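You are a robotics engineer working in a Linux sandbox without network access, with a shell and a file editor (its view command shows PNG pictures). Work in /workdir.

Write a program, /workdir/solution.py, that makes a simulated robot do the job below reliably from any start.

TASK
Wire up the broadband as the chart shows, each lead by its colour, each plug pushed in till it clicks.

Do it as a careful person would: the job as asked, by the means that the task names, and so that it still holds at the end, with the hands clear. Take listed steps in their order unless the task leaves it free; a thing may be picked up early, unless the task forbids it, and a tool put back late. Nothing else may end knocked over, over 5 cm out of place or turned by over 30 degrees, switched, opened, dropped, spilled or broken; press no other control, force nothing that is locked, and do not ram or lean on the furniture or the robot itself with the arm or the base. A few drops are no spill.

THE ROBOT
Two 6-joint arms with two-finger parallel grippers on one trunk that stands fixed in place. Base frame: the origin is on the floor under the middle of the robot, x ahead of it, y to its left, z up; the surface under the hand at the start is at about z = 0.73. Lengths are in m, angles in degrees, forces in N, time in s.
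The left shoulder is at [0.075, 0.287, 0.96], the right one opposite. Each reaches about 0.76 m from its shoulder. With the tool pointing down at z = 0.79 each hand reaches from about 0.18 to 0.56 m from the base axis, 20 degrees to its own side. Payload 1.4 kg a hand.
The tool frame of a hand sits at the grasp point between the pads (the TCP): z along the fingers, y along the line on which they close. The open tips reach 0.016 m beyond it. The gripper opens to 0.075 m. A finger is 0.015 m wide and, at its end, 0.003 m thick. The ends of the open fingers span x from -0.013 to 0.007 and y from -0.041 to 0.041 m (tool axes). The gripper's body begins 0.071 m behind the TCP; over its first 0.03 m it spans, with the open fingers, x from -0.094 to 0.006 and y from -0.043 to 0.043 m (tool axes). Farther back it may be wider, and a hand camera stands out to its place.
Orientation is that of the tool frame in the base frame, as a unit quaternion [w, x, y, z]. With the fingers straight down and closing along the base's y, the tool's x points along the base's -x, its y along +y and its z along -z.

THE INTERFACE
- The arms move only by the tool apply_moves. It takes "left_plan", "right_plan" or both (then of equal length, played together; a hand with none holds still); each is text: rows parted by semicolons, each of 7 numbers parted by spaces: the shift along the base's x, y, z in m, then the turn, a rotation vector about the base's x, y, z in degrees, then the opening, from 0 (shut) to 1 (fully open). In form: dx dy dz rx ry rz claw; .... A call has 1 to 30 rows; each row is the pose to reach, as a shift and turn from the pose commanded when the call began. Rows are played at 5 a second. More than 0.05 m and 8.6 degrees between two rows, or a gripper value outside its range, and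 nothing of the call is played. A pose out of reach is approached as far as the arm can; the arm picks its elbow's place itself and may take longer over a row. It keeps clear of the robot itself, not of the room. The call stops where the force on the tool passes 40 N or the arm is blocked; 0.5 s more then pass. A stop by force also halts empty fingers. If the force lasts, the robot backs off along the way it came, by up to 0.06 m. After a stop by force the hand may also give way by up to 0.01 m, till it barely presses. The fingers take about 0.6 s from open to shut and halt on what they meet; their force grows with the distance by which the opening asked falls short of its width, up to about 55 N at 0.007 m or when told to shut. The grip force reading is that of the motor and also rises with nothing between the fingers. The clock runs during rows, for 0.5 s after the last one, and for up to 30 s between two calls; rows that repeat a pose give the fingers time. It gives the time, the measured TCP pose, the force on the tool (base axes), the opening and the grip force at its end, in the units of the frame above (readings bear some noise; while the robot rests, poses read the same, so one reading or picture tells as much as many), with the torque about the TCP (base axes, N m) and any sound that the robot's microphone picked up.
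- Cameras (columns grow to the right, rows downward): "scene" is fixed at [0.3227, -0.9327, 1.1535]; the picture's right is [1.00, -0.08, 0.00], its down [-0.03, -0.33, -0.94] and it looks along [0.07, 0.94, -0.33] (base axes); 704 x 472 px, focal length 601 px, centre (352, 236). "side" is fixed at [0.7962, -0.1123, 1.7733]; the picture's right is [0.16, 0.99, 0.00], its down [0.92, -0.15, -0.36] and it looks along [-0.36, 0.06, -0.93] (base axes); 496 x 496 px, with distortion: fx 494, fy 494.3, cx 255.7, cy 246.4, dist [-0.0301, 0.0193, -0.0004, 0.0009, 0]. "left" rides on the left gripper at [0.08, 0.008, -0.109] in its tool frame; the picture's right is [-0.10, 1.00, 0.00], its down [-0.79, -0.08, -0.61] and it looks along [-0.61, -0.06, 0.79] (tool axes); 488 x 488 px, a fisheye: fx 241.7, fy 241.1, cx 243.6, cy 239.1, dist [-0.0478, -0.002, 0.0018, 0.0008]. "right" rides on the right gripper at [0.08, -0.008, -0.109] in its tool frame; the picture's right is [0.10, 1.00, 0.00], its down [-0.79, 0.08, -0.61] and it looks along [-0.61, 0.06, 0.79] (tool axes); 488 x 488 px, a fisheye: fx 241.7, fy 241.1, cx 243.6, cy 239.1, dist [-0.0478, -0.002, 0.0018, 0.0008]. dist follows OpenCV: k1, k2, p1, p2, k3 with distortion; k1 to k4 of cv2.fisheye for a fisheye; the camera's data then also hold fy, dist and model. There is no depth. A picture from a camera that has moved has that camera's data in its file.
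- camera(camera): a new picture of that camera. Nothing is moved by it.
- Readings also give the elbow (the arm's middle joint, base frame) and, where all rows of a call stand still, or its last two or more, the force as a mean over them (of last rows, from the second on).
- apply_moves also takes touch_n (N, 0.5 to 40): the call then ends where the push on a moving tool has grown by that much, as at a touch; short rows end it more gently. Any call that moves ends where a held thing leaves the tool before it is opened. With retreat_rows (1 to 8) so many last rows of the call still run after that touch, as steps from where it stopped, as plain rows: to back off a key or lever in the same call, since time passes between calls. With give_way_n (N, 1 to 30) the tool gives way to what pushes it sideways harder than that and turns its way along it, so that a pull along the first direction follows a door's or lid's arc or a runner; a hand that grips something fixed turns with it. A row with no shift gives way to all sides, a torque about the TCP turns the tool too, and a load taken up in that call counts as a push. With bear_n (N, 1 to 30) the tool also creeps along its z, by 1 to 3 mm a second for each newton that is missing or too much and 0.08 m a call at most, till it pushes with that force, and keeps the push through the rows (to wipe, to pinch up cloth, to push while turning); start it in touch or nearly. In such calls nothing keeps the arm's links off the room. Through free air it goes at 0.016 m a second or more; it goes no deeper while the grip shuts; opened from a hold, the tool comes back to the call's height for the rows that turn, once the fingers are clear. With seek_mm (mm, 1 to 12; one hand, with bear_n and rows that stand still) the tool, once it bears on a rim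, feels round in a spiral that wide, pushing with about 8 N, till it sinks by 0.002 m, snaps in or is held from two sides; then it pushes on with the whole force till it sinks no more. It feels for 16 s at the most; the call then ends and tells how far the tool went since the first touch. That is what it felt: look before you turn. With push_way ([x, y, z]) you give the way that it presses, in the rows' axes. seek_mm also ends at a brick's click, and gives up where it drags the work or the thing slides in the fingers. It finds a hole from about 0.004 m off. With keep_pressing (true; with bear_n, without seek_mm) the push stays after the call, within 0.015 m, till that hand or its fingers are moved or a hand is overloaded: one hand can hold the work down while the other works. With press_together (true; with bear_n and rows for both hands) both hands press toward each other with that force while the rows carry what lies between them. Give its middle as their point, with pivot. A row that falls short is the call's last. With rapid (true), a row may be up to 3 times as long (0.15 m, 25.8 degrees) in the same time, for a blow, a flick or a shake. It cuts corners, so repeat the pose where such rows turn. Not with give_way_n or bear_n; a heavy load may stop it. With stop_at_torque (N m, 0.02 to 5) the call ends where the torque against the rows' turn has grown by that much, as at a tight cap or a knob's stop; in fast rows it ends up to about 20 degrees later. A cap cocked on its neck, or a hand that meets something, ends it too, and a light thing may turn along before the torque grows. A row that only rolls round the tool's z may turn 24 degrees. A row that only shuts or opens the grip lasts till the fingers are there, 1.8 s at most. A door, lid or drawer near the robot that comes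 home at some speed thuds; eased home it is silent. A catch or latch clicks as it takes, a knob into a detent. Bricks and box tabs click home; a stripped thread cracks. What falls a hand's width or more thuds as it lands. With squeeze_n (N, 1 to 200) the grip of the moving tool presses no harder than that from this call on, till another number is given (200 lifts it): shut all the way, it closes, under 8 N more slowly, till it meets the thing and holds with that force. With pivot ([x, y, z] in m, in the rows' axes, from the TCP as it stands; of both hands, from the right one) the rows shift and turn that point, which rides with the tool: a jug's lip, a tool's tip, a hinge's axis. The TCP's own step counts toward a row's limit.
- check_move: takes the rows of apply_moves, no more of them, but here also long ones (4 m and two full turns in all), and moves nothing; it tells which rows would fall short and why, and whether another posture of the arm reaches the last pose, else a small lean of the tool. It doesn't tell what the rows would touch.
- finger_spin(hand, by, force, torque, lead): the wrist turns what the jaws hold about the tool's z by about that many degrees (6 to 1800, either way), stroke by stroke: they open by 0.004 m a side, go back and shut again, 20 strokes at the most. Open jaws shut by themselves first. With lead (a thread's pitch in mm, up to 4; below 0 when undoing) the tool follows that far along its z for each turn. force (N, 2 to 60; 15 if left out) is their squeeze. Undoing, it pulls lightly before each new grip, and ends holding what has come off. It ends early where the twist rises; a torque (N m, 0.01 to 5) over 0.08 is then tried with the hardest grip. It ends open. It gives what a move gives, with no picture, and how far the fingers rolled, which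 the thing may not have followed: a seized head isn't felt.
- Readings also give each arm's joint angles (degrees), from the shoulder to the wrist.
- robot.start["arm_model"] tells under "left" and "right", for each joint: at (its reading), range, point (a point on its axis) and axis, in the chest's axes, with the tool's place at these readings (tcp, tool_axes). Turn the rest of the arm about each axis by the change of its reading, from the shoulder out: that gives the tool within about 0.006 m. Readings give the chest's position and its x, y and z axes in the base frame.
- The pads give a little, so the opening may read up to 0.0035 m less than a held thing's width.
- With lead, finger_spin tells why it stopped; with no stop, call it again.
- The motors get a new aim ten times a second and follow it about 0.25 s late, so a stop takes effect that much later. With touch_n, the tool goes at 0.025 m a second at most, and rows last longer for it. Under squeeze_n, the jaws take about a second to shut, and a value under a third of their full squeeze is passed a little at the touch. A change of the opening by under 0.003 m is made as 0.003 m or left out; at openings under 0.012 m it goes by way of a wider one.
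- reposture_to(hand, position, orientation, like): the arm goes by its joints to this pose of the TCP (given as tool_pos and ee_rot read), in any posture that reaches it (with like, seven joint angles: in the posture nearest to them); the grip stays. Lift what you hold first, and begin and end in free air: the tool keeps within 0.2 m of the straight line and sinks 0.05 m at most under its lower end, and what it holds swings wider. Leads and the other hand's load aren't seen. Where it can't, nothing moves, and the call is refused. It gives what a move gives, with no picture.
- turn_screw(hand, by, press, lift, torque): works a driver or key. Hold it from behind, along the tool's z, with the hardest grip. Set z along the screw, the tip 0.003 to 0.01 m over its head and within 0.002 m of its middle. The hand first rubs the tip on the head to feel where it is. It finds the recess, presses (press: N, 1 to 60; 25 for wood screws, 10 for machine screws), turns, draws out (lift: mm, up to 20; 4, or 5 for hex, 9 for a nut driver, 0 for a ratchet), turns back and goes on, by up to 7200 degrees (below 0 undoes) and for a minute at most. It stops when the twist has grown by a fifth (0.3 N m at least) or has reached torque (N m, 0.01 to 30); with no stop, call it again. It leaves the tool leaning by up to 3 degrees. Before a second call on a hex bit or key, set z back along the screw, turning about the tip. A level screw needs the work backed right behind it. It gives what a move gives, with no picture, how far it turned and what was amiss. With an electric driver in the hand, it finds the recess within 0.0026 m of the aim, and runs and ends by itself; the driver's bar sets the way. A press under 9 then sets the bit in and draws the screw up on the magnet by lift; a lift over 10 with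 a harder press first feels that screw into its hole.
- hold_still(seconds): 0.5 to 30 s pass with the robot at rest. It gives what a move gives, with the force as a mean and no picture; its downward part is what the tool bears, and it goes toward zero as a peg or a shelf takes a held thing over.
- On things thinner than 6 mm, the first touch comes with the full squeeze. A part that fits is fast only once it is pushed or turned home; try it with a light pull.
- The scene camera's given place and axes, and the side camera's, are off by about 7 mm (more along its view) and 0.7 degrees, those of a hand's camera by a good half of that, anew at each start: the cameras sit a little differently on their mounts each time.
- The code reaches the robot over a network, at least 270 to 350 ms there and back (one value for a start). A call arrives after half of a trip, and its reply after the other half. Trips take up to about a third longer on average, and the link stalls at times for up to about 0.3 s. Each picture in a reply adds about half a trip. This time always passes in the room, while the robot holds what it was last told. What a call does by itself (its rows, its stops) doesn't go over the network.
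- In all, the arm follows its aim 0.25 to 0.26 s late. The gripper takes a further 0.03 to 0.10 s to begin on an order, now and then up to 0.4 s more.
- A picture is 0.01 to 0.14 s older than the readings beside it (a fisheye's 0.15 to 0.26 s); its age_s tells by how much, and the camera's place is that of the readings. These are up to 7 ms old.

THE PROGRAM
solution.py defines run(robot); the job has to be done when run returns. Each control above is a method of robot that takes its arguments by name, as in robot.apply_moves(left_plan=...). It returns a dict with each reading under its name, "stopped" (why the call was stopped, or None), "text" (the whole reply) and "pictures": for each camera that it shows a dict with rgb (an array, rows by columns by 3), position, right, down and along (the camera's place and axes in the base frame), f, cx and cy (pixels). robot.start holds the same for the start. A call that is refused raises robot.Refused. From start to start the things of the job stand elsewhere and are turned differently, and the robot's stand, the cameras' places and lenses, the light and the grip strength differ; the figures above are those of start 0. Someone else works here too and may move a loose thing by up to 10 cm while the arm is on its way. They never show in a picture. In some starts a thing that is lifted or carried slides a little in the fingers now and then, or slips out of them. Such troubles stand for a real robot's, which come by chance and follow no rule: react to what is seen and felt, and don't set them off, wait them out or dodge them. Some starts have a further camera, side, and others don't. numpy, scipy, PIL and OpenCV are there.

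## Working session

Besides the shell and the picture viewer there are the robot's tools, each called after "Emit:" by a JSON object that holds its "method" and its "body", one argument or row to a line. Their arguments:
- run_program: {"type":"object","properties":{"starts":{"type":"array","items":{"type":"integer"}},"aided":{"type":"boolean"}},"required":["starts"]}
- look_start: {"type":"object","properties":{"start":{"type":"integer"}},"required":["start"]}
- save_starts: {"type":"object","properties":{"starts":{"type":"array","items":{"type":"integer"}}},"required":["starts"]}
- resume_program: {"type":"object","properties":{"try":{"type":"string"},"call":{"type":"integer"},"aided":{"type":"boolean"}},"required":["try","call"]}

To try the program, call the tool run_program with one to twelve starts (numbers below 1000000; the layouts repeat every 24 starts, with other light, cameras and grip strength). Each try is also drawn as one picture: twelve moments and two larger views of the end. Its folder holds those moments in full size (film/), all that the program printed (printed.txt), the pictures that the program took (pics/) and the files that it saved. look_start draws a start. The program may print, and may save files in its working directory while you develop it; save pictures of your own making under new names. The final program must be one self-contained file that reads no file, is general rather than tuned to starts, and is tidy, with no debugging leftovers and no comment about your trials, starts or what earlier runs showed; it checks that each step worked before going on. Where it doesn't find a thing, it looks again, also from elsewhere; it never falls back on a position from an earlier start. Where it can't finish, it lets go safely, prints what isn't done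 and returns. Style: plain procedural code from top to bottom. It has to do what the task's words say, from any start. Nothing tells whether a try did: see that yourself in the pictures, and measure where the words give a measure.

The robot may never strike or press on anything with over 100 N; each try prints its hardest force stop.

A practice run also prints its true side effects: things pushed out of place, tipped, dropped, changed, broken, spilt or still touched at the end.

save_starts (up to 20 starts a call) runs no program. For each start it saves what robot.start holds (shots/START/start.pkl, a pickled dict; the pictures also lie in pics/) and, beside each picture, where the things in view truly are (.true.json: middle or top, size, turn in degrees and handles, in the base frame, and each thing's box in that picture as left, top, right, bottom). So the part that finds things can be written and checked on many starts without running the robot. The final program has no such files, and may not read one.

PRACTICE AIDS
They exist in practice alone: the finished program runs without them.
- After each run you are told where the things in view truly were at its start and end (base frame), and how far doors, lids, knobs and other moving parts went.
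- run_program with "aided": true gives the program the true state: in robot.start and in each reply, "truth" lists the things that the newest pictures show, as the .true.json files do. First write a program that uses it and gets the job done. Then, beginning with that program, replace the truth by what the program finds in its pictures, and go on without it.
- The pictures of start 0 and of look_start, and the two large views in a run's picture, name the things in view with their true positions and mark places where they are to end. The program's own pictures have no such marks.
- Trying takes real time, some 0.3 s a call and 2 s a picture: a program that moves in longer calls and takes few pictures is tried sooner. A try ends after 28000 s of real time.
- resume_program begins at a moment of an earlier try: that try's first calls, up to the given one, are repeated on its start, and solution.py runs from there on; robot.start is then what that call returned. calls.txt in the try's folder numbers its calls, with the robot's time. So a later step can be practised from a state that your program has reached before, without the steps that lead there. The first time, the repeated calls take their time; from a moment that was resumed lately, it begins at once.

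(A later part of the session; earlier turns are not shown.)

```bash
cd /workdir && cat src/80_work.py
```

```text
# ---------------------------------------------------------------- reach and room

def grasp_pose(plug, pitch, yaw=0):
    """The tool astride a plug's body, with its fingertips level with the plug's underside if that lies flat."""
    lowest = 7 * abs(np.sin(np.radians(pitch))) + FINGER_TIP * np.cos(np.radians(pitch))
    tool = pose(middle_of(plug), (0, 0, heading_of(plug) + yaw)) @ pose((-min(8.5, pitch / 3), 0, 0)) @ tilted(pitch)
    tool[2, 3] = lowest
    return tool


def room_for(rig, hand, tool, width):
    """The joints' margin at a pose of the tool; below zero also where the hand would meet something fixed."""
    fingers = [[x, side * (width / 2 + out), z, 1] for side in (1, -1)
               for x, out, z in ((7, 2, 14), (-8, 2, 14), (7, 8, -13), (-23, 4, -5), (-33, 4, -20), (7, 19, -40), (-45, 4, -40), (-58, 4, -60))]
    balls = np.array(fingers + HAND_BALLS)
    middles, radii = carry(tool, balls[:, :3]), balls[:, 3]
    boxes = np.array(list(BOXES.values()))[:, :6].reshape(-1, 1, 3, 2)
    gaps = np.linalg.norm(middles - np.clip(middles, boxes[..., 0], boxes[..., 1]), axis=2).min(0)
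    stand = (carry(board_pose(rig.errors), middles)[:, 0] - radii < STAND_FRONT) & (middles[:, 2] - radii < STAND_TOP)
    if (gaps < radii).any() or (middles[:, 1] + radii > LEFT_BOUND).any() or stand.any() or (middles[:, 2] < radii - 3).any():
        return -1
    return reading_for(rig, hand, tool)[1]


def plan_grasp(rig, plug, kind, goal, pitches, yaw=0):
    """A hand and a pitch with which a lying plug can be taken and brought to the goal; None if there is none."""
    for least in (8, 3):
        for pitch in pitches:
            tool, width = grasp_pose(plug, pitch, yaw), PLUGS[kind][0]
            margins = {hand: min(room_for(rig, hand, tool, width + PLAY), room_for(rig, hand, goal @ inverse(plug) @ tool, width)) for hand in SIDE}
            able = [hand for hand in SIDE if margins[hand] > least]
            if able:
                return max(able, key=lambda hand: margins[hand] + 10 * (hand == rig.active)), pitch
    return None


def rise(rig, hand, level=CRUISE):
    tool = tool_now(rig, hand)
    if tool[2, 3] < level - 12:
        move(rig, hand, pose((0, 0, level - tool[2, 3])) @ tool, pace=20)
    tool = tool_now(rig, hand)
    if tool[0, 3] > -15 and tool[2, 3] < 170:
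        move(rig, hand, pose((-25 - tool[0, 3], 0, 0)) @ tool)


def ahead_of_base(rig, x):
    return x - board_pose(rig.errors)[0, 3]


def park(rig, hand):
    rise(rig, hand, 150)
    move(rig, hand, pose((ahead_of_base(rig, 350), 370 * SIDE[hand], 220)) @ tilted(15), pace=48)


def take_turn(rig, hand):
    """Gives the room over the table to this hand."""
    if rig.active not in (None, hand):
        park(rig, rig.active)
    rig.active = hand


# ---------------------------------------------------------------- finding the plugs

def survey(rig, job):
    """Looks the table over and gives each open socket a lying plug of its colour."""
    sightings, number = [], job.surveys
    job.surveys += 1
    colours = sorted({COLOUR[socket] for socket in SOCKETS if socket not in job.seated})
    for hand in sorted(SIDE, key=lambda hand: hand != rig.active):
        take_turn(rig, hand)
        rise(rig, hand)
        rig.openings[hand] = FULL_OPENING
        for y in SIDE[hand] * (np.array([100, 330]) + (0, -50, 30)[number % 3]):
            move(rig, hand, pose((ahead_of_base(rig, (400, 450, 370)[number % 3]), y, 185)) @ tilted(20), pace=48)
            table = table_map(look(rig, hand), [-160, y], [170, 200], 1.0)
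            for colour in colours:
                kinds = [SOCKETS[socket][0] for socket in CHART[colour]]
                sightings += [(score - abs(middle_of(plug)[1] - y) / 3000, colour, plug, scores[-1] - scores[0])
                              for score, _, plug, scores in find_plugs(table, colour, list(dict.fromkeys(kinds))) if score > 0.5]
    for colour in colours:
        found, sockets = [], [socket for socket in CHART[colour] if socket not in job.seated]
        for _, _, plug, width in sorted((seen for seen in sightings if seen[1] == colour), key=lambda seen: -seen[0]):
            if len(found) < len(sockets) and all(np.linalg.norm(middle_of(plug) - middle_of(other)) > 15 for other, _ in found):
                found.append((plug, width))
        found.sort(key=lambda seen: seen[1] if colour == 'white' else -seen[0][1, 3])
        for socket in sockets:
            job.plugs.pop(socket, None)
        job.plugs.update(zip(sockets, (plug for plug, _ in found)))


def inspect(rig, job, socket, hand, pitch):
    """Looks at a socket's plug from above; gives how far it lay from where it was expected, or None if it isn't there."""
    kind, expected = SOCKETS[socket][0], job.plugs[socket]
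    take_turn(rig, hand)
    rise(rig, hand)
    rig.openings[hand] = PLUGS[kind][0] + PLAY
    tool = grasp_pose(expected, min(pitch, 33))
    tool[2, 3] = CRUISE
    if room_for(rig, hand, tool, 0) < 2:
        tool = pose((min(tool[0, 3], -70), min(tool[1, 3], 400), 130)) @ tilted(15)
    move(rig, hand, tool, pace=45)
    table = table_map(look(rig, hand), middle_of(expected), [130, 130], 0.7)
    mate = None if MATE[socket] in job.seated else job.plugs.get(MATE[socket])
    found = [(np.linalg.norm(middle_of(plug) - middle_of(expected)) - 100 * score, plug)
             for score, _, plug, _ in find_plugs(table, COLOUR[socket], [kind])
             if score > 0.45 and (mate is None or np.linalg.norm(middle_of(plug) - middle_of(mate)) > 12)]
    if not found:
        return None
    job.plugs[socket] = min(found, key=lambda seen: seen[0])[1]
    return np.abs(difference(job.plugs[socket], expected)).max()


# ---------------------------------------------------------------- taking, carrying and pushing home

def holds(rig, hand, kind):
    """Whether the fingers are as far apart as this kind of plug is wide."""
    return abs(read_width(rig, hand) + PAD_GIVE - PLUGS[kind][0]) < 0.8


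def pick_up(rig, hand, plug, kind, tool):
    """Sets the fingertips on the table astride the plug and grips it; gives its pose in the tool's frame, or None."""
    move(rig, hand, pose((0, 0, 20)) @ tool, 1.5)
    move(rig, hand, pose((0, 0, -1.5)) @ tool, pace=10)
    set_grip(rig, hand, 0)
    if not holds(rig, hand, kind):
        return None
    tool = tool_now(rig, hand)
    tool[2, 3] -= np.clip(carry(tool, [[7, 0, FINGER_TIP], [-8, 0, FINGER_TIP]])[:, 2].min(), -3, 1)
    held = inverse(tool) @ plug
    return pose((held[0, 3], 0, held[2, 3])) @ inverse(tilted(np.degrees(np.arctan2(-tool[:2, 2] @ unit(tool[:2, 0]), -tool[2, 2]))))


def hand_view(rig, hand, view):
    return {'picture': view['picture'], 'camera': rig.mounts[hand]}


def let_go(rig, hand, kind):
    set_grip(rig, hand, PLUGS[kind][0] + 12)
    tool = tool_now(rig, hand)
    move(rig, hand, pose((-15, 0, max(CRUISE - tool[2, 3], 0))) @ tool, pace=15)


def press(rig, hand, socket, travel, force):
    """Pushes the held plug straight ahead, by the travel and with up to the force, and eases off again.
    The joints are springs, so each is led beyond its place by just what its share of the push bends it."""
    model, angles = rig.models[hand], np.array(rig.reading[hand + '_joint angles'])[JOINTS]
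    tool, axes = tool_now(rig, hand), board_pose(rig.errors)[:3, :3]
    slopes = arm_pose(model, angles + offsets_of(rig.errors, hand))[1]
    lever = axes @ (socket_pose(socket)[:3, 3] - tool[:3, 3])
    torques = (np.degrees(slopes[:3]).T @ axes[:, 0] + slopes[3:].T @ np.cross(lever, axes[:, 0])) / 1000
    way = unit(difference(reading_for(rig, hand, pose((10, 0, 0)) @ tool)[0], reading_for(rig, hand, tool)[0])[:3])
    forces = np.r_[0, 0.5, 1, 2, 3, np.arange(4.5, force, 2), force, np.arange(force - 3.7, 0, -3.7), 0, 0]
    depths = travel * np.minimum(np.arange(1, len(forces) + 1) / 9, 1)
    start = arm_pose(model, angles)[0]
    play(rig, hand, [difference(pose(way * depth) @ arm_pose(model, angles + np.degrees(push * torques / STIFFNESS))[0], start)
                     for depth, push in zip(depths, forces)])
    return any(line.startswith('heard') and ('snap' in line or 'click' in line) for line in rig.reading['text'].splitlines())


def push_home(rig, hand, socket, held):
    """Brings the held plug before its socket, aims and pushes; again a little off the aim till it clicks."""
    kind, home = SOCKETS[socket][0], socket_pose(socket)
    nose = PLUGS[kind][2]

    def tool_at(gap, left=0, up=0):
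        return home @ pose((SEAT - nose - gap, left, up)) @ inverse(held)

    for x in sorted({min(tool_at(30)[0, 3], -40), tool_at(30)[0, 3]}):
        over = tool_at(30)
        over[[0, 2], 3] = x, CRUISE
        if move(rig, hand, over, pace=25):
            return False
    for attempt, (left, up) in enumerate(AIMS):
        if move(rig, hand, tool_at(30, 0, -3), pace=15) or not holds(rig, hand, kind):
            return False
        fitted, score = fit_held(hand_view(rig, hand, look(rig, hand)), kind, held)
        change = inverse(held) @ fitted
        if score > 4 and (abs(carry(change, [nose, 0, 0])[2]) > 1.6 or abs(turn_of(change)[1]) > 3.5):
            held = fitted
        if room_for(rig, hand, tool_at(SEAT - nose), PLUGS[kind][0]) < 0:
            return False
        for _ in range(3):
            move(rig, hand, tool_at(4, left, up), 0.6, 15)
            look(rig, hand)
            miss = carry(inverse(home) @ tool_now(rig, hand) @ held, [nose, 0, 0]) - [0, left, up]
            if np.linalg.norm(miss[1:]) < 0.6:
                break
        if press(rig, hand, socket, nose - miss[0], FORCES[0]) or press(rig, hand, socket, 0, FORCES[1]):
            return True
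    move(rig, hand, tool_at(30), pace=15)
    return False


def is_home(view, socket):
    """How far out of its socket a plug seems to stand, and how plainly it shows."""
    steps = np.outer(np.arange(-9, 3.1, 0.25), [1, 0, 0])
    plug, score = fit_from_behind(view, SOCKETS[socket][0], socket_pose(socket), steps, (4, 1, 1))
    return socket_pose(socket)[0, 3] - plug[0, 3], score


def free_spots(job, socket):
    """Places where a plug could be laid to be taken anew, the best first."""
    kind, plug = SOCKETS[socket][0], job.plugs[socket]
    places = {end: socket_pose(end) for end in job.seated} | job.plugs
    cords = [cord_between(places[a], places[b]) for a, b in CHART.values() if socket not in (a, b) and a in places and b in places]
    mate = places.get(MATE[socket], plug)
    heading = heading_of(plug) - np.clip(heading_of(plug), -90, 90)
    spots = [lying(kind, x, y, heading) for x in (-70, -100, -130, -160) for y in range(-400, 381, 20)]

    def cost(spot):
        return (np.linalg.norm(spot[:2, 3] - plug[:2, 3]) / 100 + abs(spot[1, 3] - SOCKETS[socket][1]) / 300
                + max(np.linalg.norm(boot_of(spot) - boot_of(mate)) - CORD_SPAN, 0) / 10
                + 4 * np.exp(-(np.linalg.norm(spot[:2, 3] - mate[:2, 3]) / 50) ** 2) * (mate is not plug)
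                + sum(hindrance(spot, cord_between(spot, mate)[:2], socket, cord, (False, False)) for cord in cords))

    return sorted(spots, key=cost)[:30]


def lay_down(rig, hand, kind, held, spot):
    """Puts the held plug on the table at the spot."""
    tool = spot @ inverse(held)
    rise(rig, hand)
    move(rig, hand, pose((0, 0, CRUISE - tool[2, 3])) @ tool, pace=25)
    move(rig, hand, pose((0, 0, 2)) @ tool, pace=15)
    let_go(rig, hand, kind)


def shift_plug(rig, job, socket):
    """Lays a plug that cannot be brought straight to its socket where it can."""
    kind, plug = SOCKETS[socket][0], job.plugs[socket]
    for spot in free_spots(job, socket):
        if abs(heading_of(spot)) < 1 and not plan_grasp(rig, spot, kind, socket_pose(socket), PITCHES[::2]):
            continue
        for yaw in (0, 180):
            plan = plan_grasp(rig, plug, kind, spot, (24, 12, 0), yaw)
            if plan:
                hand, pitch = plan
                if inspect(rig, job, socket, hand, 20) is None:
                    return 'lost'
                tool = grasp_pose(job.plugs[socket], pitch, yaw)
                move(rig, hand, pose((0, 0, CRUISE - tool[2, 3])) @ tool)
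                if pick_up(rig, hand, job.plugs[socket], kind, tool) is None:
                    let_go(rig, hand, kind)
                    return 'not gripped'
                lay_down(rig, hand, kind, inverse(tool) @ job.plugs[socket], spot)
                job.plugs[socket] = spot
                return 'shifted'
    return 'out of reach'


def wire(rig, job, socket):
    """One try at bringing a socket's plug home; gives how it ended."""
    kind = SOCKETS[socket][0]
    for _ in range(3):
        plan = plan_grasp(rig, job.plugs[socket], kind, socket_pose(socket), PITCHES)
        hand, pitch = plan or ('left' if job.plugs[socket][1, 3] > 0 else 'right', 10)
        surprise = inspect(rig, job, socket, hand, pitch)
        if surprise is None:
            return 'lost'
        if surprise < 15:
            break
    plug = job.plugs[socket]
    if not plan:
        return shift_plug(rig, job, socket)
    held = pick_up(rig, hand, plug, kind, grasp_pose(plug, pitch))
    if held is None:
        let_go(rig, hand, kind)
        return 'not gripped'
    fitted, score = fit_held(hand_view(rig, hand, {'picture': snap(rig, hand)}), kind, held, (3, 0.3, 0.7))
    held = fitted if score > 4 else held
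    rise(rig, hand)
    if not push_home(rig, hand, socket, held):
        if read_width(rig, hand) < 3:
            let_go(rig, hand, kind)
            return 'lost'
        job.plugs[socket] = lying(kind, -80, SOCKETS[socket][1], 0)
        job.plugs[socket] = free_spots(job, socket)[0]
        lay_down(rig, hand, kind, held, job.plugs[socket])
        return 'no click'
    let_go(rig, hand, kind)
    is_home(look(rig, hand), socket)
    job.seated.add(socket)
    del job.plugs[socket]
    if MATE[socket] in job.plugs:
        job.plugs[MATE[socket]] = towed(job.plugs[MATE[socket]], socket_pose(socket))
    return 'home'


def run(robot):
    rig = new_rig(robot)
    job = SimpleNamespace(plugs={}, seated=set(), setbacks=collections.Counter(), surveys=0)
    for hand in ('right', 'left'):
        take_turn(rig, hand)
        calibrate(rig, hand)
    work(rig, job)


def work(rig, job):
    outcome = None
    for _ in range(24):
        if len(job.seated) == len(SOCKETS):
            break
        if outcome == 'lost' or not job.plugs:
            survey(rig, job)
        order = best_order(job.plugs, job.seated, job.setbacks)[1]
        if order:
            outcome = wire(rig, job, order[0])
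            job.setbacks[order[0]] += 2 * (outcome not in ('home', 'shifted'))
    park(rig, rig.active)
```

```bash
cd /workdir && cat src/60_rig.py src/70_order.py dev/hooks.py dev/build.py
```

```text
# ---------------------------------------------------------------- moving and looking

def read_tool(reading, hand):
    w, x, y, z = reading[hand + '_ee_rot']
    return pose(np.array(reading[hand + '_tool_pos']) * 1000, Rotation.from_quat([x, y, z, w]).as_rotvec(degrees=True))


def read_camera(picture):
    axes = Rotation.from_matrix(np.transpose([picture['right'], picture['down'], picture['along']]))
    return pose(np.array(picture['position']) * 1000, axes.as_rotvec(degrees=True))


def read_width(rig, hand):
    return rig.reading[hand + '_grip_width'] * 1000


def read_force(rig, hand):
    return np.array(rig.reading[hand + '_contact_force'])


def new_rig(robot):
    """All that the program knows of the robot. The errors are the board's pose and both arms' joint offsets."""
    start = robot.start
    return SimpleNamespace(
        robot=robot, reading=start, marks=board_marks(), active=None,
        models={hand: arm_model(start, hand) for hand in SIDE},
        openings={hand: read_width(SimpleNamespace(reading=start), hand) for hand in SIDE},
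        mounts={hand: inverse(read_tool(start, hand)) @ read_camera(start['pictures'][hand]) for hand in SIDE},
        errors=np.zeros(16), doubt=np.diag(np.square([60, 120, 3, 1] + [2, 0.6, 0.8, 2.5, 2, 3] * 2)).astype(float),
        drifts={hand: np.zeros(6) for hand in SIDE})


def board_pose(errors):
    return pose(BOARD_NEAR + errors[:3], (0, 0, errors[3]))


def offsets_of(errors, hand):
    return errors[4:10] if hand == 'left' else errors[10:]


def modelled_tool(rig, hand, errors):
    model, angles = rig.models[hand], np.array(rig.reading[hand + '_joint angles'])[JOINTS]
    error = arm_pose(model, angles + offsets_of(errors, hand))[0] @ inverse(arm_pose(model, angles)[0])
    return inverse(board_pose(errors)) @ error @ read_tool(rig.reading, hand)


def tool_now(rig, hand):
    """Where the tool truly is, in the board's frame."""
    return nudged(modelled_tool(rig, hand, rig.errors), rig.drifts[hand])


def reading_for(rig, hand, goal):
    """The pose to be read when the tool is truly at the goal, and the joints' margin there."""
    model = rig.models[hand]
    tool = board_pose(rig.errors) @ nudged(goal, -rig.drifts[hand])
    angles, margin = arm_angles(model, tool, offsets_of(rig.errors, hand))
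    return arm_pose(model, angles)[0] @ inverse(arm_pose(model, angles + offsets_of(rig.errors, hand))[0]) @ tool, margin


def learn(rig, hand, tool):
    """Takes a measured pose of the tool into the errors; what they leave unexplained holds for the next moves."""
    errors, noise = rig.errors, np.diag(np.square([1.2, 1.2, 1.2, 0.3, 0.3, 0.3]))
    for _ in range(3):
        modelled = modelled_tool(rig, hand, errors)
        slopes = np.array([difference(modelled_tool(rig, hand, errors + 0.01 * e), modelled) for e in np.eye(16)]).T / 0.01
        gain = rig.doubt @ slopes.T @ np.linalg.inv(slopes @ rig.doubt @ slopes.T + noise)
        errors = rig.errors + gain @ (difference(tool, modelled) + slopes @ (errors - rig.errors))
    rig.errors = errors
    rig.doubt = rig.doubt - gain @ slopes @ rig.doubt + np.diag([0] * 4 + [0.001] * 12)
    rig.drifts[hand] = difference(tool, modelled_tool(rig, hand, errors))


def play(rig, hand, steps, **options):
    """Plays rows of shift and turn at the hand's opening; gives why the call was stopped, if it was."""
    claw = np.clip(rig.openings[hand] / FULL_OPENING, 0, 1)
    plan = ';'.join(' '.join('%.5f' % v for v in [*step[:3] / 1000, *step[3:], claw]) for step in np.array(steps, float))
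    rig.reading = rig.robot.apply_moves(**{hand + '_plan': plan}, **options)
    return rig.reading['stopped']


def shift(rig, hand, step, pace=30, **options):
    """Moves the hand by a shift and turn in the robot's axes, at so many mm a row."""
    rows = int(np.clip(np.ceil(max(np.linalg.norm(step[:3]) / pace, np.linalg.norm(step[3:]) / 6)), 1, 28))
    return play(rig, hand, [step * min(row / rows, 1) for row in range(1, rows + 2)], **options)


def move(rig, hand, goal, within=None, pace=30, **options):
    """Moves the tool straight to a pose in the board's frame, and on till it reads within so many mm of it."""
    aim = reading_for(rig, hand, goal)[0]
    for attempt in range(5 if within else 1):
        step = difference(aim, read_tool(rig.reading, hand))
        if attempt and np.linalg.norm(step * [1, 1, 1, 0.7, 0.7, 0.7]) < within:
            break
        stopped = shift(rig, hand, step, pace, **options)
        if stopped:
            return stopped
    return None


def set_grip(rig, hand, opening, **options):
    rig.openings[hand] = opening
    play(rig, hand, np.zeros((2, 6)), **options)


def snap(rig, hand):
    return prepared(rig.robot.camera(camera=hand)['pictures'][hand])


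def look(rig, hand, reaches=(8, 3, 2)):
    """A picture with its camera's pose in the board's frame, corrected by the board wherever that shows."""
    picture, mount = snap(rig, hand), rig.mounts[hand]
    hidden = hand_mask(picture, hand, mount, read_width(rig, hand))
    prior = tool_now(rig, hand) @ mount
    camera, marks, covariance = track_board(picture, prior, rig.marks, hidden, reaches, [3, 3, 3, 0.7, 0.7, 0.7])
    if marks >= 3:
        learn(rig, hand, camera @ inverse(mount))
    return {'picture': picture, 'camera': camera if marks >= 3 else prior, 'marks': marks, 'covariance': covariance,
            'hidden': cv2.dilate(hidden.astype(np.uint8), np.ones((5, 5))) > 0}


def calibrate(rig, hand):
    """Finds how the hand's camera sits on its mount, then where the board is."""
    side, shots = SIDE[hand], []
    for opening in (FULL_OPENING, 45, 15):
        rig.openings[hand] = opening
        shift(rig, hand, difference(pose((335, 190 * side - 30, 850)) @ tilted(0), read_tool(rig.reading, hand)))
        set_grip(rig, hand, opening)
        shots.append((snap(rig, hand), read_width(rig, hand)))
    rig.mounts[hand], share = fit_mount(hand, rig.mounts[hand], shots)
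    rig.openings[hand] = FULL_OPENING
    for attempt, (y, z) in enumerate([(150, 900), (80, 920), (220, 920), (150, 950)]):
        shift(rig, hand, difference(pose((420, y * side - 30, z)) @ tilted(30), read_tool(rig.reading, hand)))
        picture, mount = snap(rig, hand), rig.mounts[hand]
        hidden = hand_mask(picture, hand, mount, read_width(rig, hand))
        rough = search_board(picture, read_tool(rig.reading, hand) @ mount, hidden, attempt)
        camera, marks, _ = track_board(picture, rough, rig.marks, hidden, (12, 6, 3, 2), [30, 30, 30, 5, 5, 5])
        if marks >= 10:
            learn(rig, hand, camera @ inverse(mount))
            return True
    return False


# ---------------------------------------------------------------- the order of the work

def socket_pose(socket):
    """The pose of a plug that is home in the socket."""
    return pose((BOXES[socket[0]][0] - SEAT, *SOCKETS[socket][1:]))


def boot_of(plug):
    return carry(plug, [-BODY - BOOT, 0, 0])[:2]


def cord_between(plug, other):
    """The likely line of a cord, seen from above, from one of its plugs to the other."""
    part = np.linspace(0, 1, 21)[:, None]
    for reach in range(10, 300, 10):
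        line = ((1 - part) ** 2 * ((1 + 2 * part) * boot_of(plug) - 3 * part * reach * plug[:2, 0])
                + part ** 2 * ((3 - 2 * part) * boot_of(other) - 3 * (1 - part) * reach * other[:2, 0]))
        if np.linalg.norm(np.diff(line, axis=0), axis=1).sum() > CORD:
            break
    return np.r_[[plug[:2, 3]], line, [other[:2, 3]]]


def towed(plug, other):
    """Where a lying plug comes to rest when its lead's other plug is taken to the given pose."""
    span = boot_of(plug) - boot_of(other)
    excess = np.linalg.norm(span) - CORD_SPAN
    if excess <= 0:
        return plug
    turn = (np.degrees(np.arctan2(span[1], span[0])) - heading_of(plug) + 180) % 360 - 180
    return nudged(plug, np.r_[-excess * unit(span), 0, 0, 0, turn * min(excess / 80, 0.8)], np.r_[boot_of(plug), 0])


def distance_to(line, point):
    legs = np.diff(line, axis=0)
    part = np.clip(((point - line[:-1]) * legs).sum(1) / ((legs * legs).sum(1) + 1e-9), 0, 1)
    return np.linalg.norm(line[:-1] + part[:, None] * legs - point, axis=1).min()


def crossed_legs(line, other):
    """Which legs of the other line the line crosses."""
    def left_of(a, b):
        legs, to = np.diff(a, axis=0)[:, None], b[None] - a[:-1, None]
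        return legs[..., 0] * to[..., 1] > legs[..., 1] * to[..., 0]

    return (np.diff(left_of(line, other), axis=1) & np.diff(left_of(other, line), axis=1).T).any(0)


def hindrance(plug, own_cord, socket, cord, moved):
    """How much another cord is in a plug's way: by lying at it, or over its cord so that the two would hook.
    Moved tells for each end of that cord whether it has been laid anew, and so lies on top."""
    doubt = 22 if any(moved) else 8
    on_top = np.where(np.repeat(moved, (len(cord) - 1) // 2), 1.0, 0.4)
    way = np.array([middle_of(plug)[:2], boot_of(socket_pose(socket)) + [10, 0]])
    costs = []
    for offset in np.array([[0, 0], [1, 0], [-1, 0], [0, 1], [0, -1]]) * doubt:
        over = (crossed_legs(own_cord, cord + offset) * on_top).max()
        hooks = crossed_legs(way, cord + offset).sum() % 2 or crossed_legs(way, cord + offset).any() * 0.3
        costs.append(3 * np.exp(-(distance_to(cord + offset, way[0]) / 20) ** 2) + over * (3 * hooks + (0.4 if all(moved) else 1)))
    return np.mean(costs)


def best_order(plugs, seated, setbacks):
    """The order for the loose plugs in which cords lie least over them, hook least and drag least."""
    @functools.cache
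    def lead(socket, home, mate_home):
        ends = []
        for end, done, mate_done in ((socket, home, mate_home), (MATE[socket], mate_home, home)):
            place = socket_pose(end) if done or end not in plugs else plugs[end]
            ends.append(towed(place, socket_pose(MATE[end])) if mate_done and not done and MATE[end] not in seated else place)
        return *ends, cord_between(*ends)

    @functools.cache
    def between(socket, mate_home, other, moved):
        plug, _, own_cord = lead(socket, False, mate_home)
        return hindrance(plug, own_cord[:15 if mate_home else 20], socket, lead(other, *moved)[2], moved)

    @functools.cache
    def first_end(socket):
        goal, mate, _ = lead(socket, True, False)
        gap = (goal[1, 3] - mate[1, 3]) * np.sign(plugs[socket][1, 3] - mate[1, 3])
        return np.linalg.norm(boot_of(mate) - boot_of(lead(socket, False, False)[1])) / 50 + 5 * np.clip((50 - gap) / 70, 0, 1)

    @functools.cache
    def rest(done):
        options = []
        for socket in sorted(set(plugs) - done):
            cost = setbacks[socket] * 0.6 ** (len(done) - len(seated)) + (0 if MATE[socket] in done else first_end(socket))
            cost += sum(between(socket, MATE[socket] in done, a, (a in done, b in done))
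                        for a, b in CHART.values() if socket not in (a, b))
            later, order = rest(done | {socket})
            change = 0.15 * bool(order and (SOCKETS[order[0]][1] > 0) != (SOCKETS[socket][1] > 0))
            options.append((cost + later + change, (socket, *order)))
        return min(options, default=(0, ()))

    return rest(frozenset(seated))


# ================= development hooks
import pickle, time, os, sys, traceback, copy
np.set_printoptions(precision=2, suppress=True, linewidth=250, legacy='1.25')
LOG=[];TXT=open('log.txt','w');CALLS=[0];LAST={};CUR={}
def say(*a):
    print('[%d %.0fs]'%(CALLS[0],CUR['rig'].reading['time_s'] if 'rig' in CUR else 0),*a,file=TXT,flush=True)
_look,_play=look,play
def state_of(rig): return copy.deepcopy({k:x for k,x in vars(rig).items() if k not in('robot','reading','marks')})
def true_board():
    b=np.array(BOARD_NEAR[:2])+CUR['rig'].errors[:2]
    return CUR.get('TB',pose((round((b[0]-11.3)/50)*50+11.3,round((b[1]-20)/50)*50+20,730)))
def true_plug(colour,kind,near):
    B=true_board();T=[t for t in LAST.get('truth') or [] if t['name']==colour+' plug']
    if not T: return None
    t=min(T,key=lambda t:np.linalg.norm(carry(inverse(B),np.array(t['centre'])*1000)-middle_of(near)))
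    yaw=(t['yaw']+90-heading_of(near)+90)%180-90+heading_of(near)
    return pose(carry(inverse(B),np.array(t['centre'])*1000),(0,0,yaw))@pose(turn=(0,90-t['tilt'],0))@pose((-(PLUGS[kind][2]-BODY-BOOT)/2,0,0))
def versus(plug,socket=None):
    s=socket or CUR['socket'];k=SOCKETS[s][0];tp=true_plug(COLOUR[s],k,plug)
    if tp is None: return ''
    a=inverse(plug)@tp
    return 'true-est nose %s pitch/yaw %s'%(carry(a,[PLUGS[k][2],0,0])-[PLUGS[k][2],0,0],turn_of(a)[1:])
def snap(rig,hand):
    r=rig.robot.camera(camera=hand);CALLS[0]+=1;LAST['truth']=r.get('truth');LAST['raw']=r['pictures'][hand]
    f=sys._getframe(1);tag=f.f_code.co_name if f.f_code.co_name!='look' else sys._getframe(3).f_code.co_name
    LOG.append(dict(call=CALLS[0],tag=tag,h=hand,pic=LAST['raw'],truth=LAST['truth'],T=tool_now(rig,hand)@rig.mounts[hand],M=rig.mounts[hand].copy(),w=read_width(rig,hand),socket=CUR.get('socket'),r={k:x for k,x in rig.reading.items() if k not in('pictures','truth','arm_model')},state=state_of(rig)))
    return prepared(r['pictures'][hand])
def look(rig,hand,*a,**k):
    before=tool_now(rig,hand);v=_look(rig,hand,*a,**k);now=tool_now(rig,hand)
    LOG[-1].update(T=v['camera'],n=v['marks'],state=state_of(rig))
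    say('LOOK #%d'%(len(LOG)-1),LOG[-1]['tag'],hand,'marks',v['marks'],'tool',now[:3,3],'corr',difference(now,before),'sd',np.sqrt(np.diag(v['covariance'])))
    return v
def play(rig,hand,steps,**o):
    CUR['rig']=rig;CUR['hand']=hand
    a=read_tool(rig.reading,hand);s=_play(rig,hand,steps,**o);CALLS[0]+=1;r=rig.reading
    extra=[l for l in r['text'].split('\n') if not l.startswith(('left','right','time_s','chest','stops so far'))]
    f=sys._getframe(1)
    while f.f_code.co_name in('shift','move'): f=f.f_back
    say('  mv',f.f_code.co_name,hand[0],len(steps),np.array(steps[-1],float),'short',np.array(steps[-1])-difference(read_tool(r,hand),a),'F',read_force(rig,hand),'w %.1f/%.0f g%.0f'%(read_width(rig,hand),rig.openings[hand],r[hand+'_grip_force']),o or '',extra or '')
    return s
def wrap(name,before=None,after=None):
    if name not in globals(): return
    f=globals()[name]
    def g(*a,**k):
        if before: before(*a,**k)
        out=f(*a,**k)
        if after: after(out,*a,**k)
        return out
    globals()[name]=g
def brief(p): return '%s %.0f'%(middle_of(p)[:2].round(),heading_of(p))
def b_wire(rig,job,s):
    CUR['socket']=s;say('==== WIRE',COLOUR[s],s,brief(job.plugs[s]))
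    pickle.dump((CALLS[0],state_of(rig),job,rig.reading|{'pictures':None}),open('state_%d.pkl'%CALLS[0],'wb'))
wrap('wire',b_wire,lambda o,rig,job,s:say('==== RESULT',COLOUR[s],s,o))
wrap('survey',None,lambda o,rig,job:[say('SEEN',COLOUR[s],s,brief(p)) for s,p in job.plugs.items()])
wrap('inspect',None,lambda o,rig,job,s,h,p:(LOG[-1].update(plug=job.plugs.get(s)),say('INSPECT',h,p,o,brief(job.plugs[s]),versus(job.plugs[s]))))
wrap('best_order',None,lambda o,*a:say('ORDER %.1f'%o[0],' '.join(COLOUR[e][:3]+'LR'[CHART[COLOUR[e]].index(e)] for e in o[1])))
def a_fit(o,view,kind,held,*a):
    t=LOG[-1]['T']@inverse(LOG[-1]['M']);c=inverse(held)@o[0];LOG[-1].update(plug=t@held,kind=kind,colour=COLOUR[CUR['socket']],held=held,fitted=o[0])
    say('HELD #%d score %.1f change'%(len(LOG)-1,o[1]),carry(c,[PLUGS[kind][2],0,0])[::2]-[PLUGS[kind][2],0],'%.0f'%turn_of(c)[1],'prior:',versus(t@held),'fit:',versus(t@o[0]))
wrap('fit_held',None,a_fit)
def b_press(rig,hand,s,travel,force):
    CUR['x0']=tool_now(rig,hand)[:3,3];k=SOCKETS[s][0];tp=true_plug(COLOUR[s],k,socket_pose(s))
    CUR['nose']=None if tp is None or not travel else (carry(tp,[PLUGS[k][2],0,0])-socket_pose(s)[:3,3],turn_of(tp)[1:])
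wrap('press',b_press,lambda o,rig,hand,s,travel,force:say('PRESS',SOCKETS[s][0],o,'travel %.1f'%travel,force,'went',tool_now(rig,hand)[:3,3]-CUR['x0'],'true nose',CUR['nose']))
wrap('is_home',None,lambda o,v,s:(LOG[-1].update(plug=socket_pose(s)),say('HOME?',s,np.array(o),versus(socket_pose(s),s))))
def dump(): pickle.dump(LOG,open('log.pkl','wb'))
_run=run
def run(robot):
    try:
        if 'RESUME' in globals():
            CALLS[0],state,job,reading=pickle.load(open('/workdir/runs/%s/state_%d.pkl'%RESUME,'rb'))
            rig=SimpleNamespace(robot=robot,reading=robot.start if 'left_tool_pos' in robot.start else reading,marks=board_marks(),**state);CUR['rig']=rig
            globals().get('experiment',work)(rig,job)
        else: _run(robot)
    except Exception: say(traceback.format_exc())
    say('END');dump()
import glob,sys,os
def text(upto='99',extra=''):
    return ''.join(open(f).read() for f in sorted(glob.glob('/workdir/src/*.py')) if os.path.basename(f)[:2]<=upto)+extra
def load(upto='99'):
    import types
    open('/workdir/dev/_lib.py','w').write(text(upto))
    import importlib;sys.path.insert(0,'/workdir/dev');import _lib;return _lib
if __name__=='__main__':
    open('/workdir/solution.py','w').write(text('99',''.join(open(f).read() for f in sys.argv[1:])))
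```

Emit:
{"method": "run_program", "body": {
  "starts": [1,2,4,7],
  "aided": true
}}

```text
start 1: the program ran to its end; ended at 702 s after 452 calls; force stops 5, the hardest at 40 N; side effects: none; picture: runs/015_start1/film.png
truly, at the start (base frame, m): yellow lead middle [0.351, -0.116, 0.732]; yellow plug middle [0.423, -0.005, 0.736], turned -54.0 degrees; yellow plug middle [0.479, -0.083, 0.736], turned -54.0 degrees; blue lead middle [0.321, 0.086, 0.732]; blue plug middle [0.436, 0.151, 0.736], turned -82.0 degrees; blue plug middle [0.45, 0.056, 0.736], turned -82.0 degrees; black lead middle [0.337, -0.332, 0.733]; black plug middle [0.449, -0.27, 0.736], turned -85.0 degrees; black plug middle [0.466, -0.366, 0.736], turned -85.0 degrees; red lead middle [0.32, 0.262, 0.732]; red plug middle [0.449, 0.29, 0.736], turned -99.0 degrees; red plug middle [0.433, 0.195, 0.736], turned -99.0 degrees; white lead middle [0.361, -0.282, 0.732]; white plug middle [0.482, -0.232, 0.735], turned -89.0 degrees; white plug middle [0.482, -0.328, 0.734], turned -89.0 degrees
truly, at the end (base frame, m): yellow lead middle [0.488, -0.037, 0.753]; yellow plug middle [0.547, 0.065, 0.776], turned -89.0 degrees; yellow plug middle [0.649, -0.085, 0.776], turned -89.0 degrees; blue lead middle [0.439, -0.11, 0.752]; blue plug middle [0.547, 0.007, 0.776], turned -90.0 degrees; blue plug middle [0.548, -0.227, 0.776], turned -90.0 degrees; black lead middle [0.496, -0.237, 0.752]; black plug middle [0.648, -0.139, 0.776], turned -90.0 degrees; black plug middle [0.546, -0.372, 0.776], turned -90.0 degrees; red lead middle [0.428, 0.179, 0.753]; red plug middle [0.547, 0.24, 0.776], turned -90.0 degrees; red plug middle [0.547, 0.123, 0.776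], turned -90.0 degrees; white lead middle [0.447, -0.351, 0.753]; white plug middle [0.546, -0.428, 0.776], turned -90.0 degrees; white plug middle [0.544, -0.284, 0.775], turned -85.0 degrees; thumb nut middle [0.33, -0.65, 0.741], turned -90.0 degrees

start 2: the program ran to its end; ended at 1037 s after 644 calls; force stops 7, the hardest at 40 N; side effects: none; picture: runs/015_start2/film.png
truly, at the start (base frame, m): yellow lead middle [0.321, -0.099, 0.734]; yellow plug middle [0.416, -0.008, 0.736], turned -65.0 degrees; yellow plug middle [0.455, -0.095, 0.737], turned -73.0 degrees; blue lead middle [0.379, 0.059, 0.732]; blue plug middle [0.49, 0.084, 0.736], turned -84.0 degrees; blue plug middle [0.501, -0.011, 0.736], turned -84.0 degrees; black lead middle [0.367, -0.389, 0.732]; black plug middle [0.493, -0.355, 0.736], turned -96.0 degrees; black plug middle [0.483, -0.45, 0.736], turned -96.0 degrees; red lead middle [0.281, 0.242, 0.732]; red plug middle [0.397, 0.306, 0.736], turned -82.0 degrees; red plug middle [0.409, 0.211, 0.736], turned -82.0 degrees; white lead middle [0.342, -0.142, 0.732]; white plug middle [0.466, -0.183, 0.735], turned -129.0 degrees; white plug middle [0.402, -0.256, 0.734], turned -125.0 degrees; thumb nut middle [0.33, -0.65, 0.741], turned -90.0 degrees
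truly, at the end (base frame, m): yellow lead middle [0.494, -0.053, 0.759]; yellow plug middle [0.547, 0.065, 0.777], turned -90.0 degrees; yellow plug middle [0.649, -0.085, 0.776], turned -88.0 degrees; blue lead middle [0.453, -0.075, 0.753]; blue plug middle [0.547, 0.007, 0.776], turned -89.0 degrees; blue plug middle [0.541, -0.225, 0.776], turned -95.0 degrees; black lead middle [0.554, -0.298, 0.784]; black plug middle [0.647, -0.14, 0.776], turned -88.0 degrees; black plug middle [0.545, -0.372, 0.776], turned -90.0 degrees; red lead middle [0.428, 0.179, 0.753]; red plug middle [0.547, 0.24, 0.776], turned -90.0 degrees; red plug middle [0.547, 0.123, 0.776], turned -90.0 degrees; white lead middle [0.447, -0.36, 0.754]; white plug middle [0.542, -0.43, 0.775], turned -83.0 degrees; white plug middle [0.544, -0.284, 0.776], turned -88.0 degrees; thumb nut middle [0.33, -0.65, 0.741], turned -90.0 degrees

start 4: the program ran to its end; ended at 513 s after 343 calls; force stops 1, the hardest at 40 N; side effects: none; picture: runs/015_start4/film.png
truly, at the start (base frame, m): yellow lead middle [0.378, -0.071, 0.734]; yellow plug middle [0.493, -0.012, 0.736], turned -85.0 degrees; yellow plug middle [0.501, -0.108, 0.736], turned -85.0 degrees; blue lead middle [0.274, -0.025, 0.732]; blue plug middle [0.378, 0.057, 0.736], turned -73.0 degrees; blue plug middle [0.406, -0.035, 0.736], turned -73.0 degrees; black lead middle [0.354, -0.369, 0.732]; black plug middle [0.468, -0.306, 0.736], turned -83.0 degrees; black plug middle [0.48, -0.402, 0.736], turned -83.0 degrees; red lead middle [0.306, 0.229, 0.732]; red plug middle [0.435, 0.257, 0.736], turned -99.0 degrees; red plug middle [0.42, 0.162, 0.736], turned -99.0 degrees; white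 lead middle [0.314, -0.154, 0.732]; white plug middle [0.436, -0.107, 0.735], turned -91.0 degrees; white plug middle [0.433, -0.203, 0.734], turned -91.0 degrees
truly, at the end (base frame, m): yellow lead middle [0.489, 0.018, 0.752]; yellow plug middle [0.547, 0.115, 0.776], turned -89.0 degrees; yellow plug middle [0.649, -0.035, 0.776], turned -90.0 degrees; blue lead middle [0.439, -0.06, 0.752]; blue plug middle [0.547, 0.057, 0.776], turned -90.0 degrees; blue plug middle [0.547, -0.177, 0.776], turned -90.0 degrees; black lead middle [0.497, -0.188, 0.753]; black plug middle [0.648, -0.089, 0.776], turned -90.0 degrees; black plug middle [0.546, -0.322, 0.776], turned -90.0 degrees; red lead middle [0.427, 0.229, 0.753]; red plug middle [0.547, 0.29, 0.776], turned -90.0 degrees; red plug middle [0.547, 0.173, 0.776], turned -90.0 degrees; white lead middle [0.447, -0.299, 0.754]; white plug middle [0.545, -0.378, 0.776], turned -90.0 degrees; white plug middle [0.544, -0.233, 0.776], turned -90.0 degrees; thumb nut middle [0.33, -0.6, 0.741], turned -90.0 degrees

start 7: the program ran to its end; ended at 895 s after 573 calls; force stops 5, the hardest at 40 N; side effects: none; picture: runs/015_start7/film.png
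truly, at the start (base frame, m): yellow lead middle [0.347, 0.058, 0.732]; yellow plug middle [0.475, 0.091, 0.736], turned -98.0 degrees; yellow plug middle [0.463, -0.004, 0.736], turned -98.0 degrees; blue lead middle [0.327, 0.172, 0.732]; blue plug middle [0.43, 0.252, 0.736], turned -73.0 degrees; blue plug middle [0.458, 0.16, 0.736], turned -73.0 degrees; black lead middle [0.317, -0.354, 0.732]; black plug middle [0.39, -0.246, 0.736], turned -56.0 degrees; black plug middle [0.444, -0.326, 0.736], turned -56.0 degrees; red lead middle [0.355, 0.39, 0.732]; red plug middle [0.475, 0.444, 0.736], turned -87.0 degrees; red plug middle [0.48, 0.348, 0.736], turned -87.0 degrees; white lead middle [0.366, -0.182, 0.732]; white plug middle [0.477, -0.115, 0.735], turned -81.0 degrees; white plug middle [0.492, -0.21, 0.734], turned -81.0 degrees
truly, at the end (base frame, m): yellow lead middle [0.489, 0.062, 0.752]; yellow plug middle [0.547, 0.165, 0.776], turned -90.0 degrees; yellow plug middle [0.649, 0.015, 0.776], turned -90.0 degrees; blue lead middle [0.556, 0.029, 0.821]; blue plug middle [0.547, 0.107, 0.776], turned -90.0 degrees; blue plug middle [0.547, -0.126, 0.776], turned -92.0 degrees; black lead middle [0.495, -0.143, 0.757]; black plug middle [0.648, -0.039, 0.776], turned -90.0 degrees; black plug middle [0.546, -0.272, 0.776], turned -90.0 degrees; red lead middle [0.428, 0.278, 0.753]; red plug middle [0.547, 0.34, 0.776], turned -89.0 degrees; red plug middle [0.547, 0.223, 0.776], turned -90.0 degrees; white lead middle [0.452, -0.236, 0.755]; white plug middle [0.545, -0.328, 0.775], turned -90.0 degrees; white plug middle [0.544, -0.183, 0.776], turned -89.0 degrees; thumb nut middle [0.33, -0.55, 0.741], turned -90.0 degrees
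```

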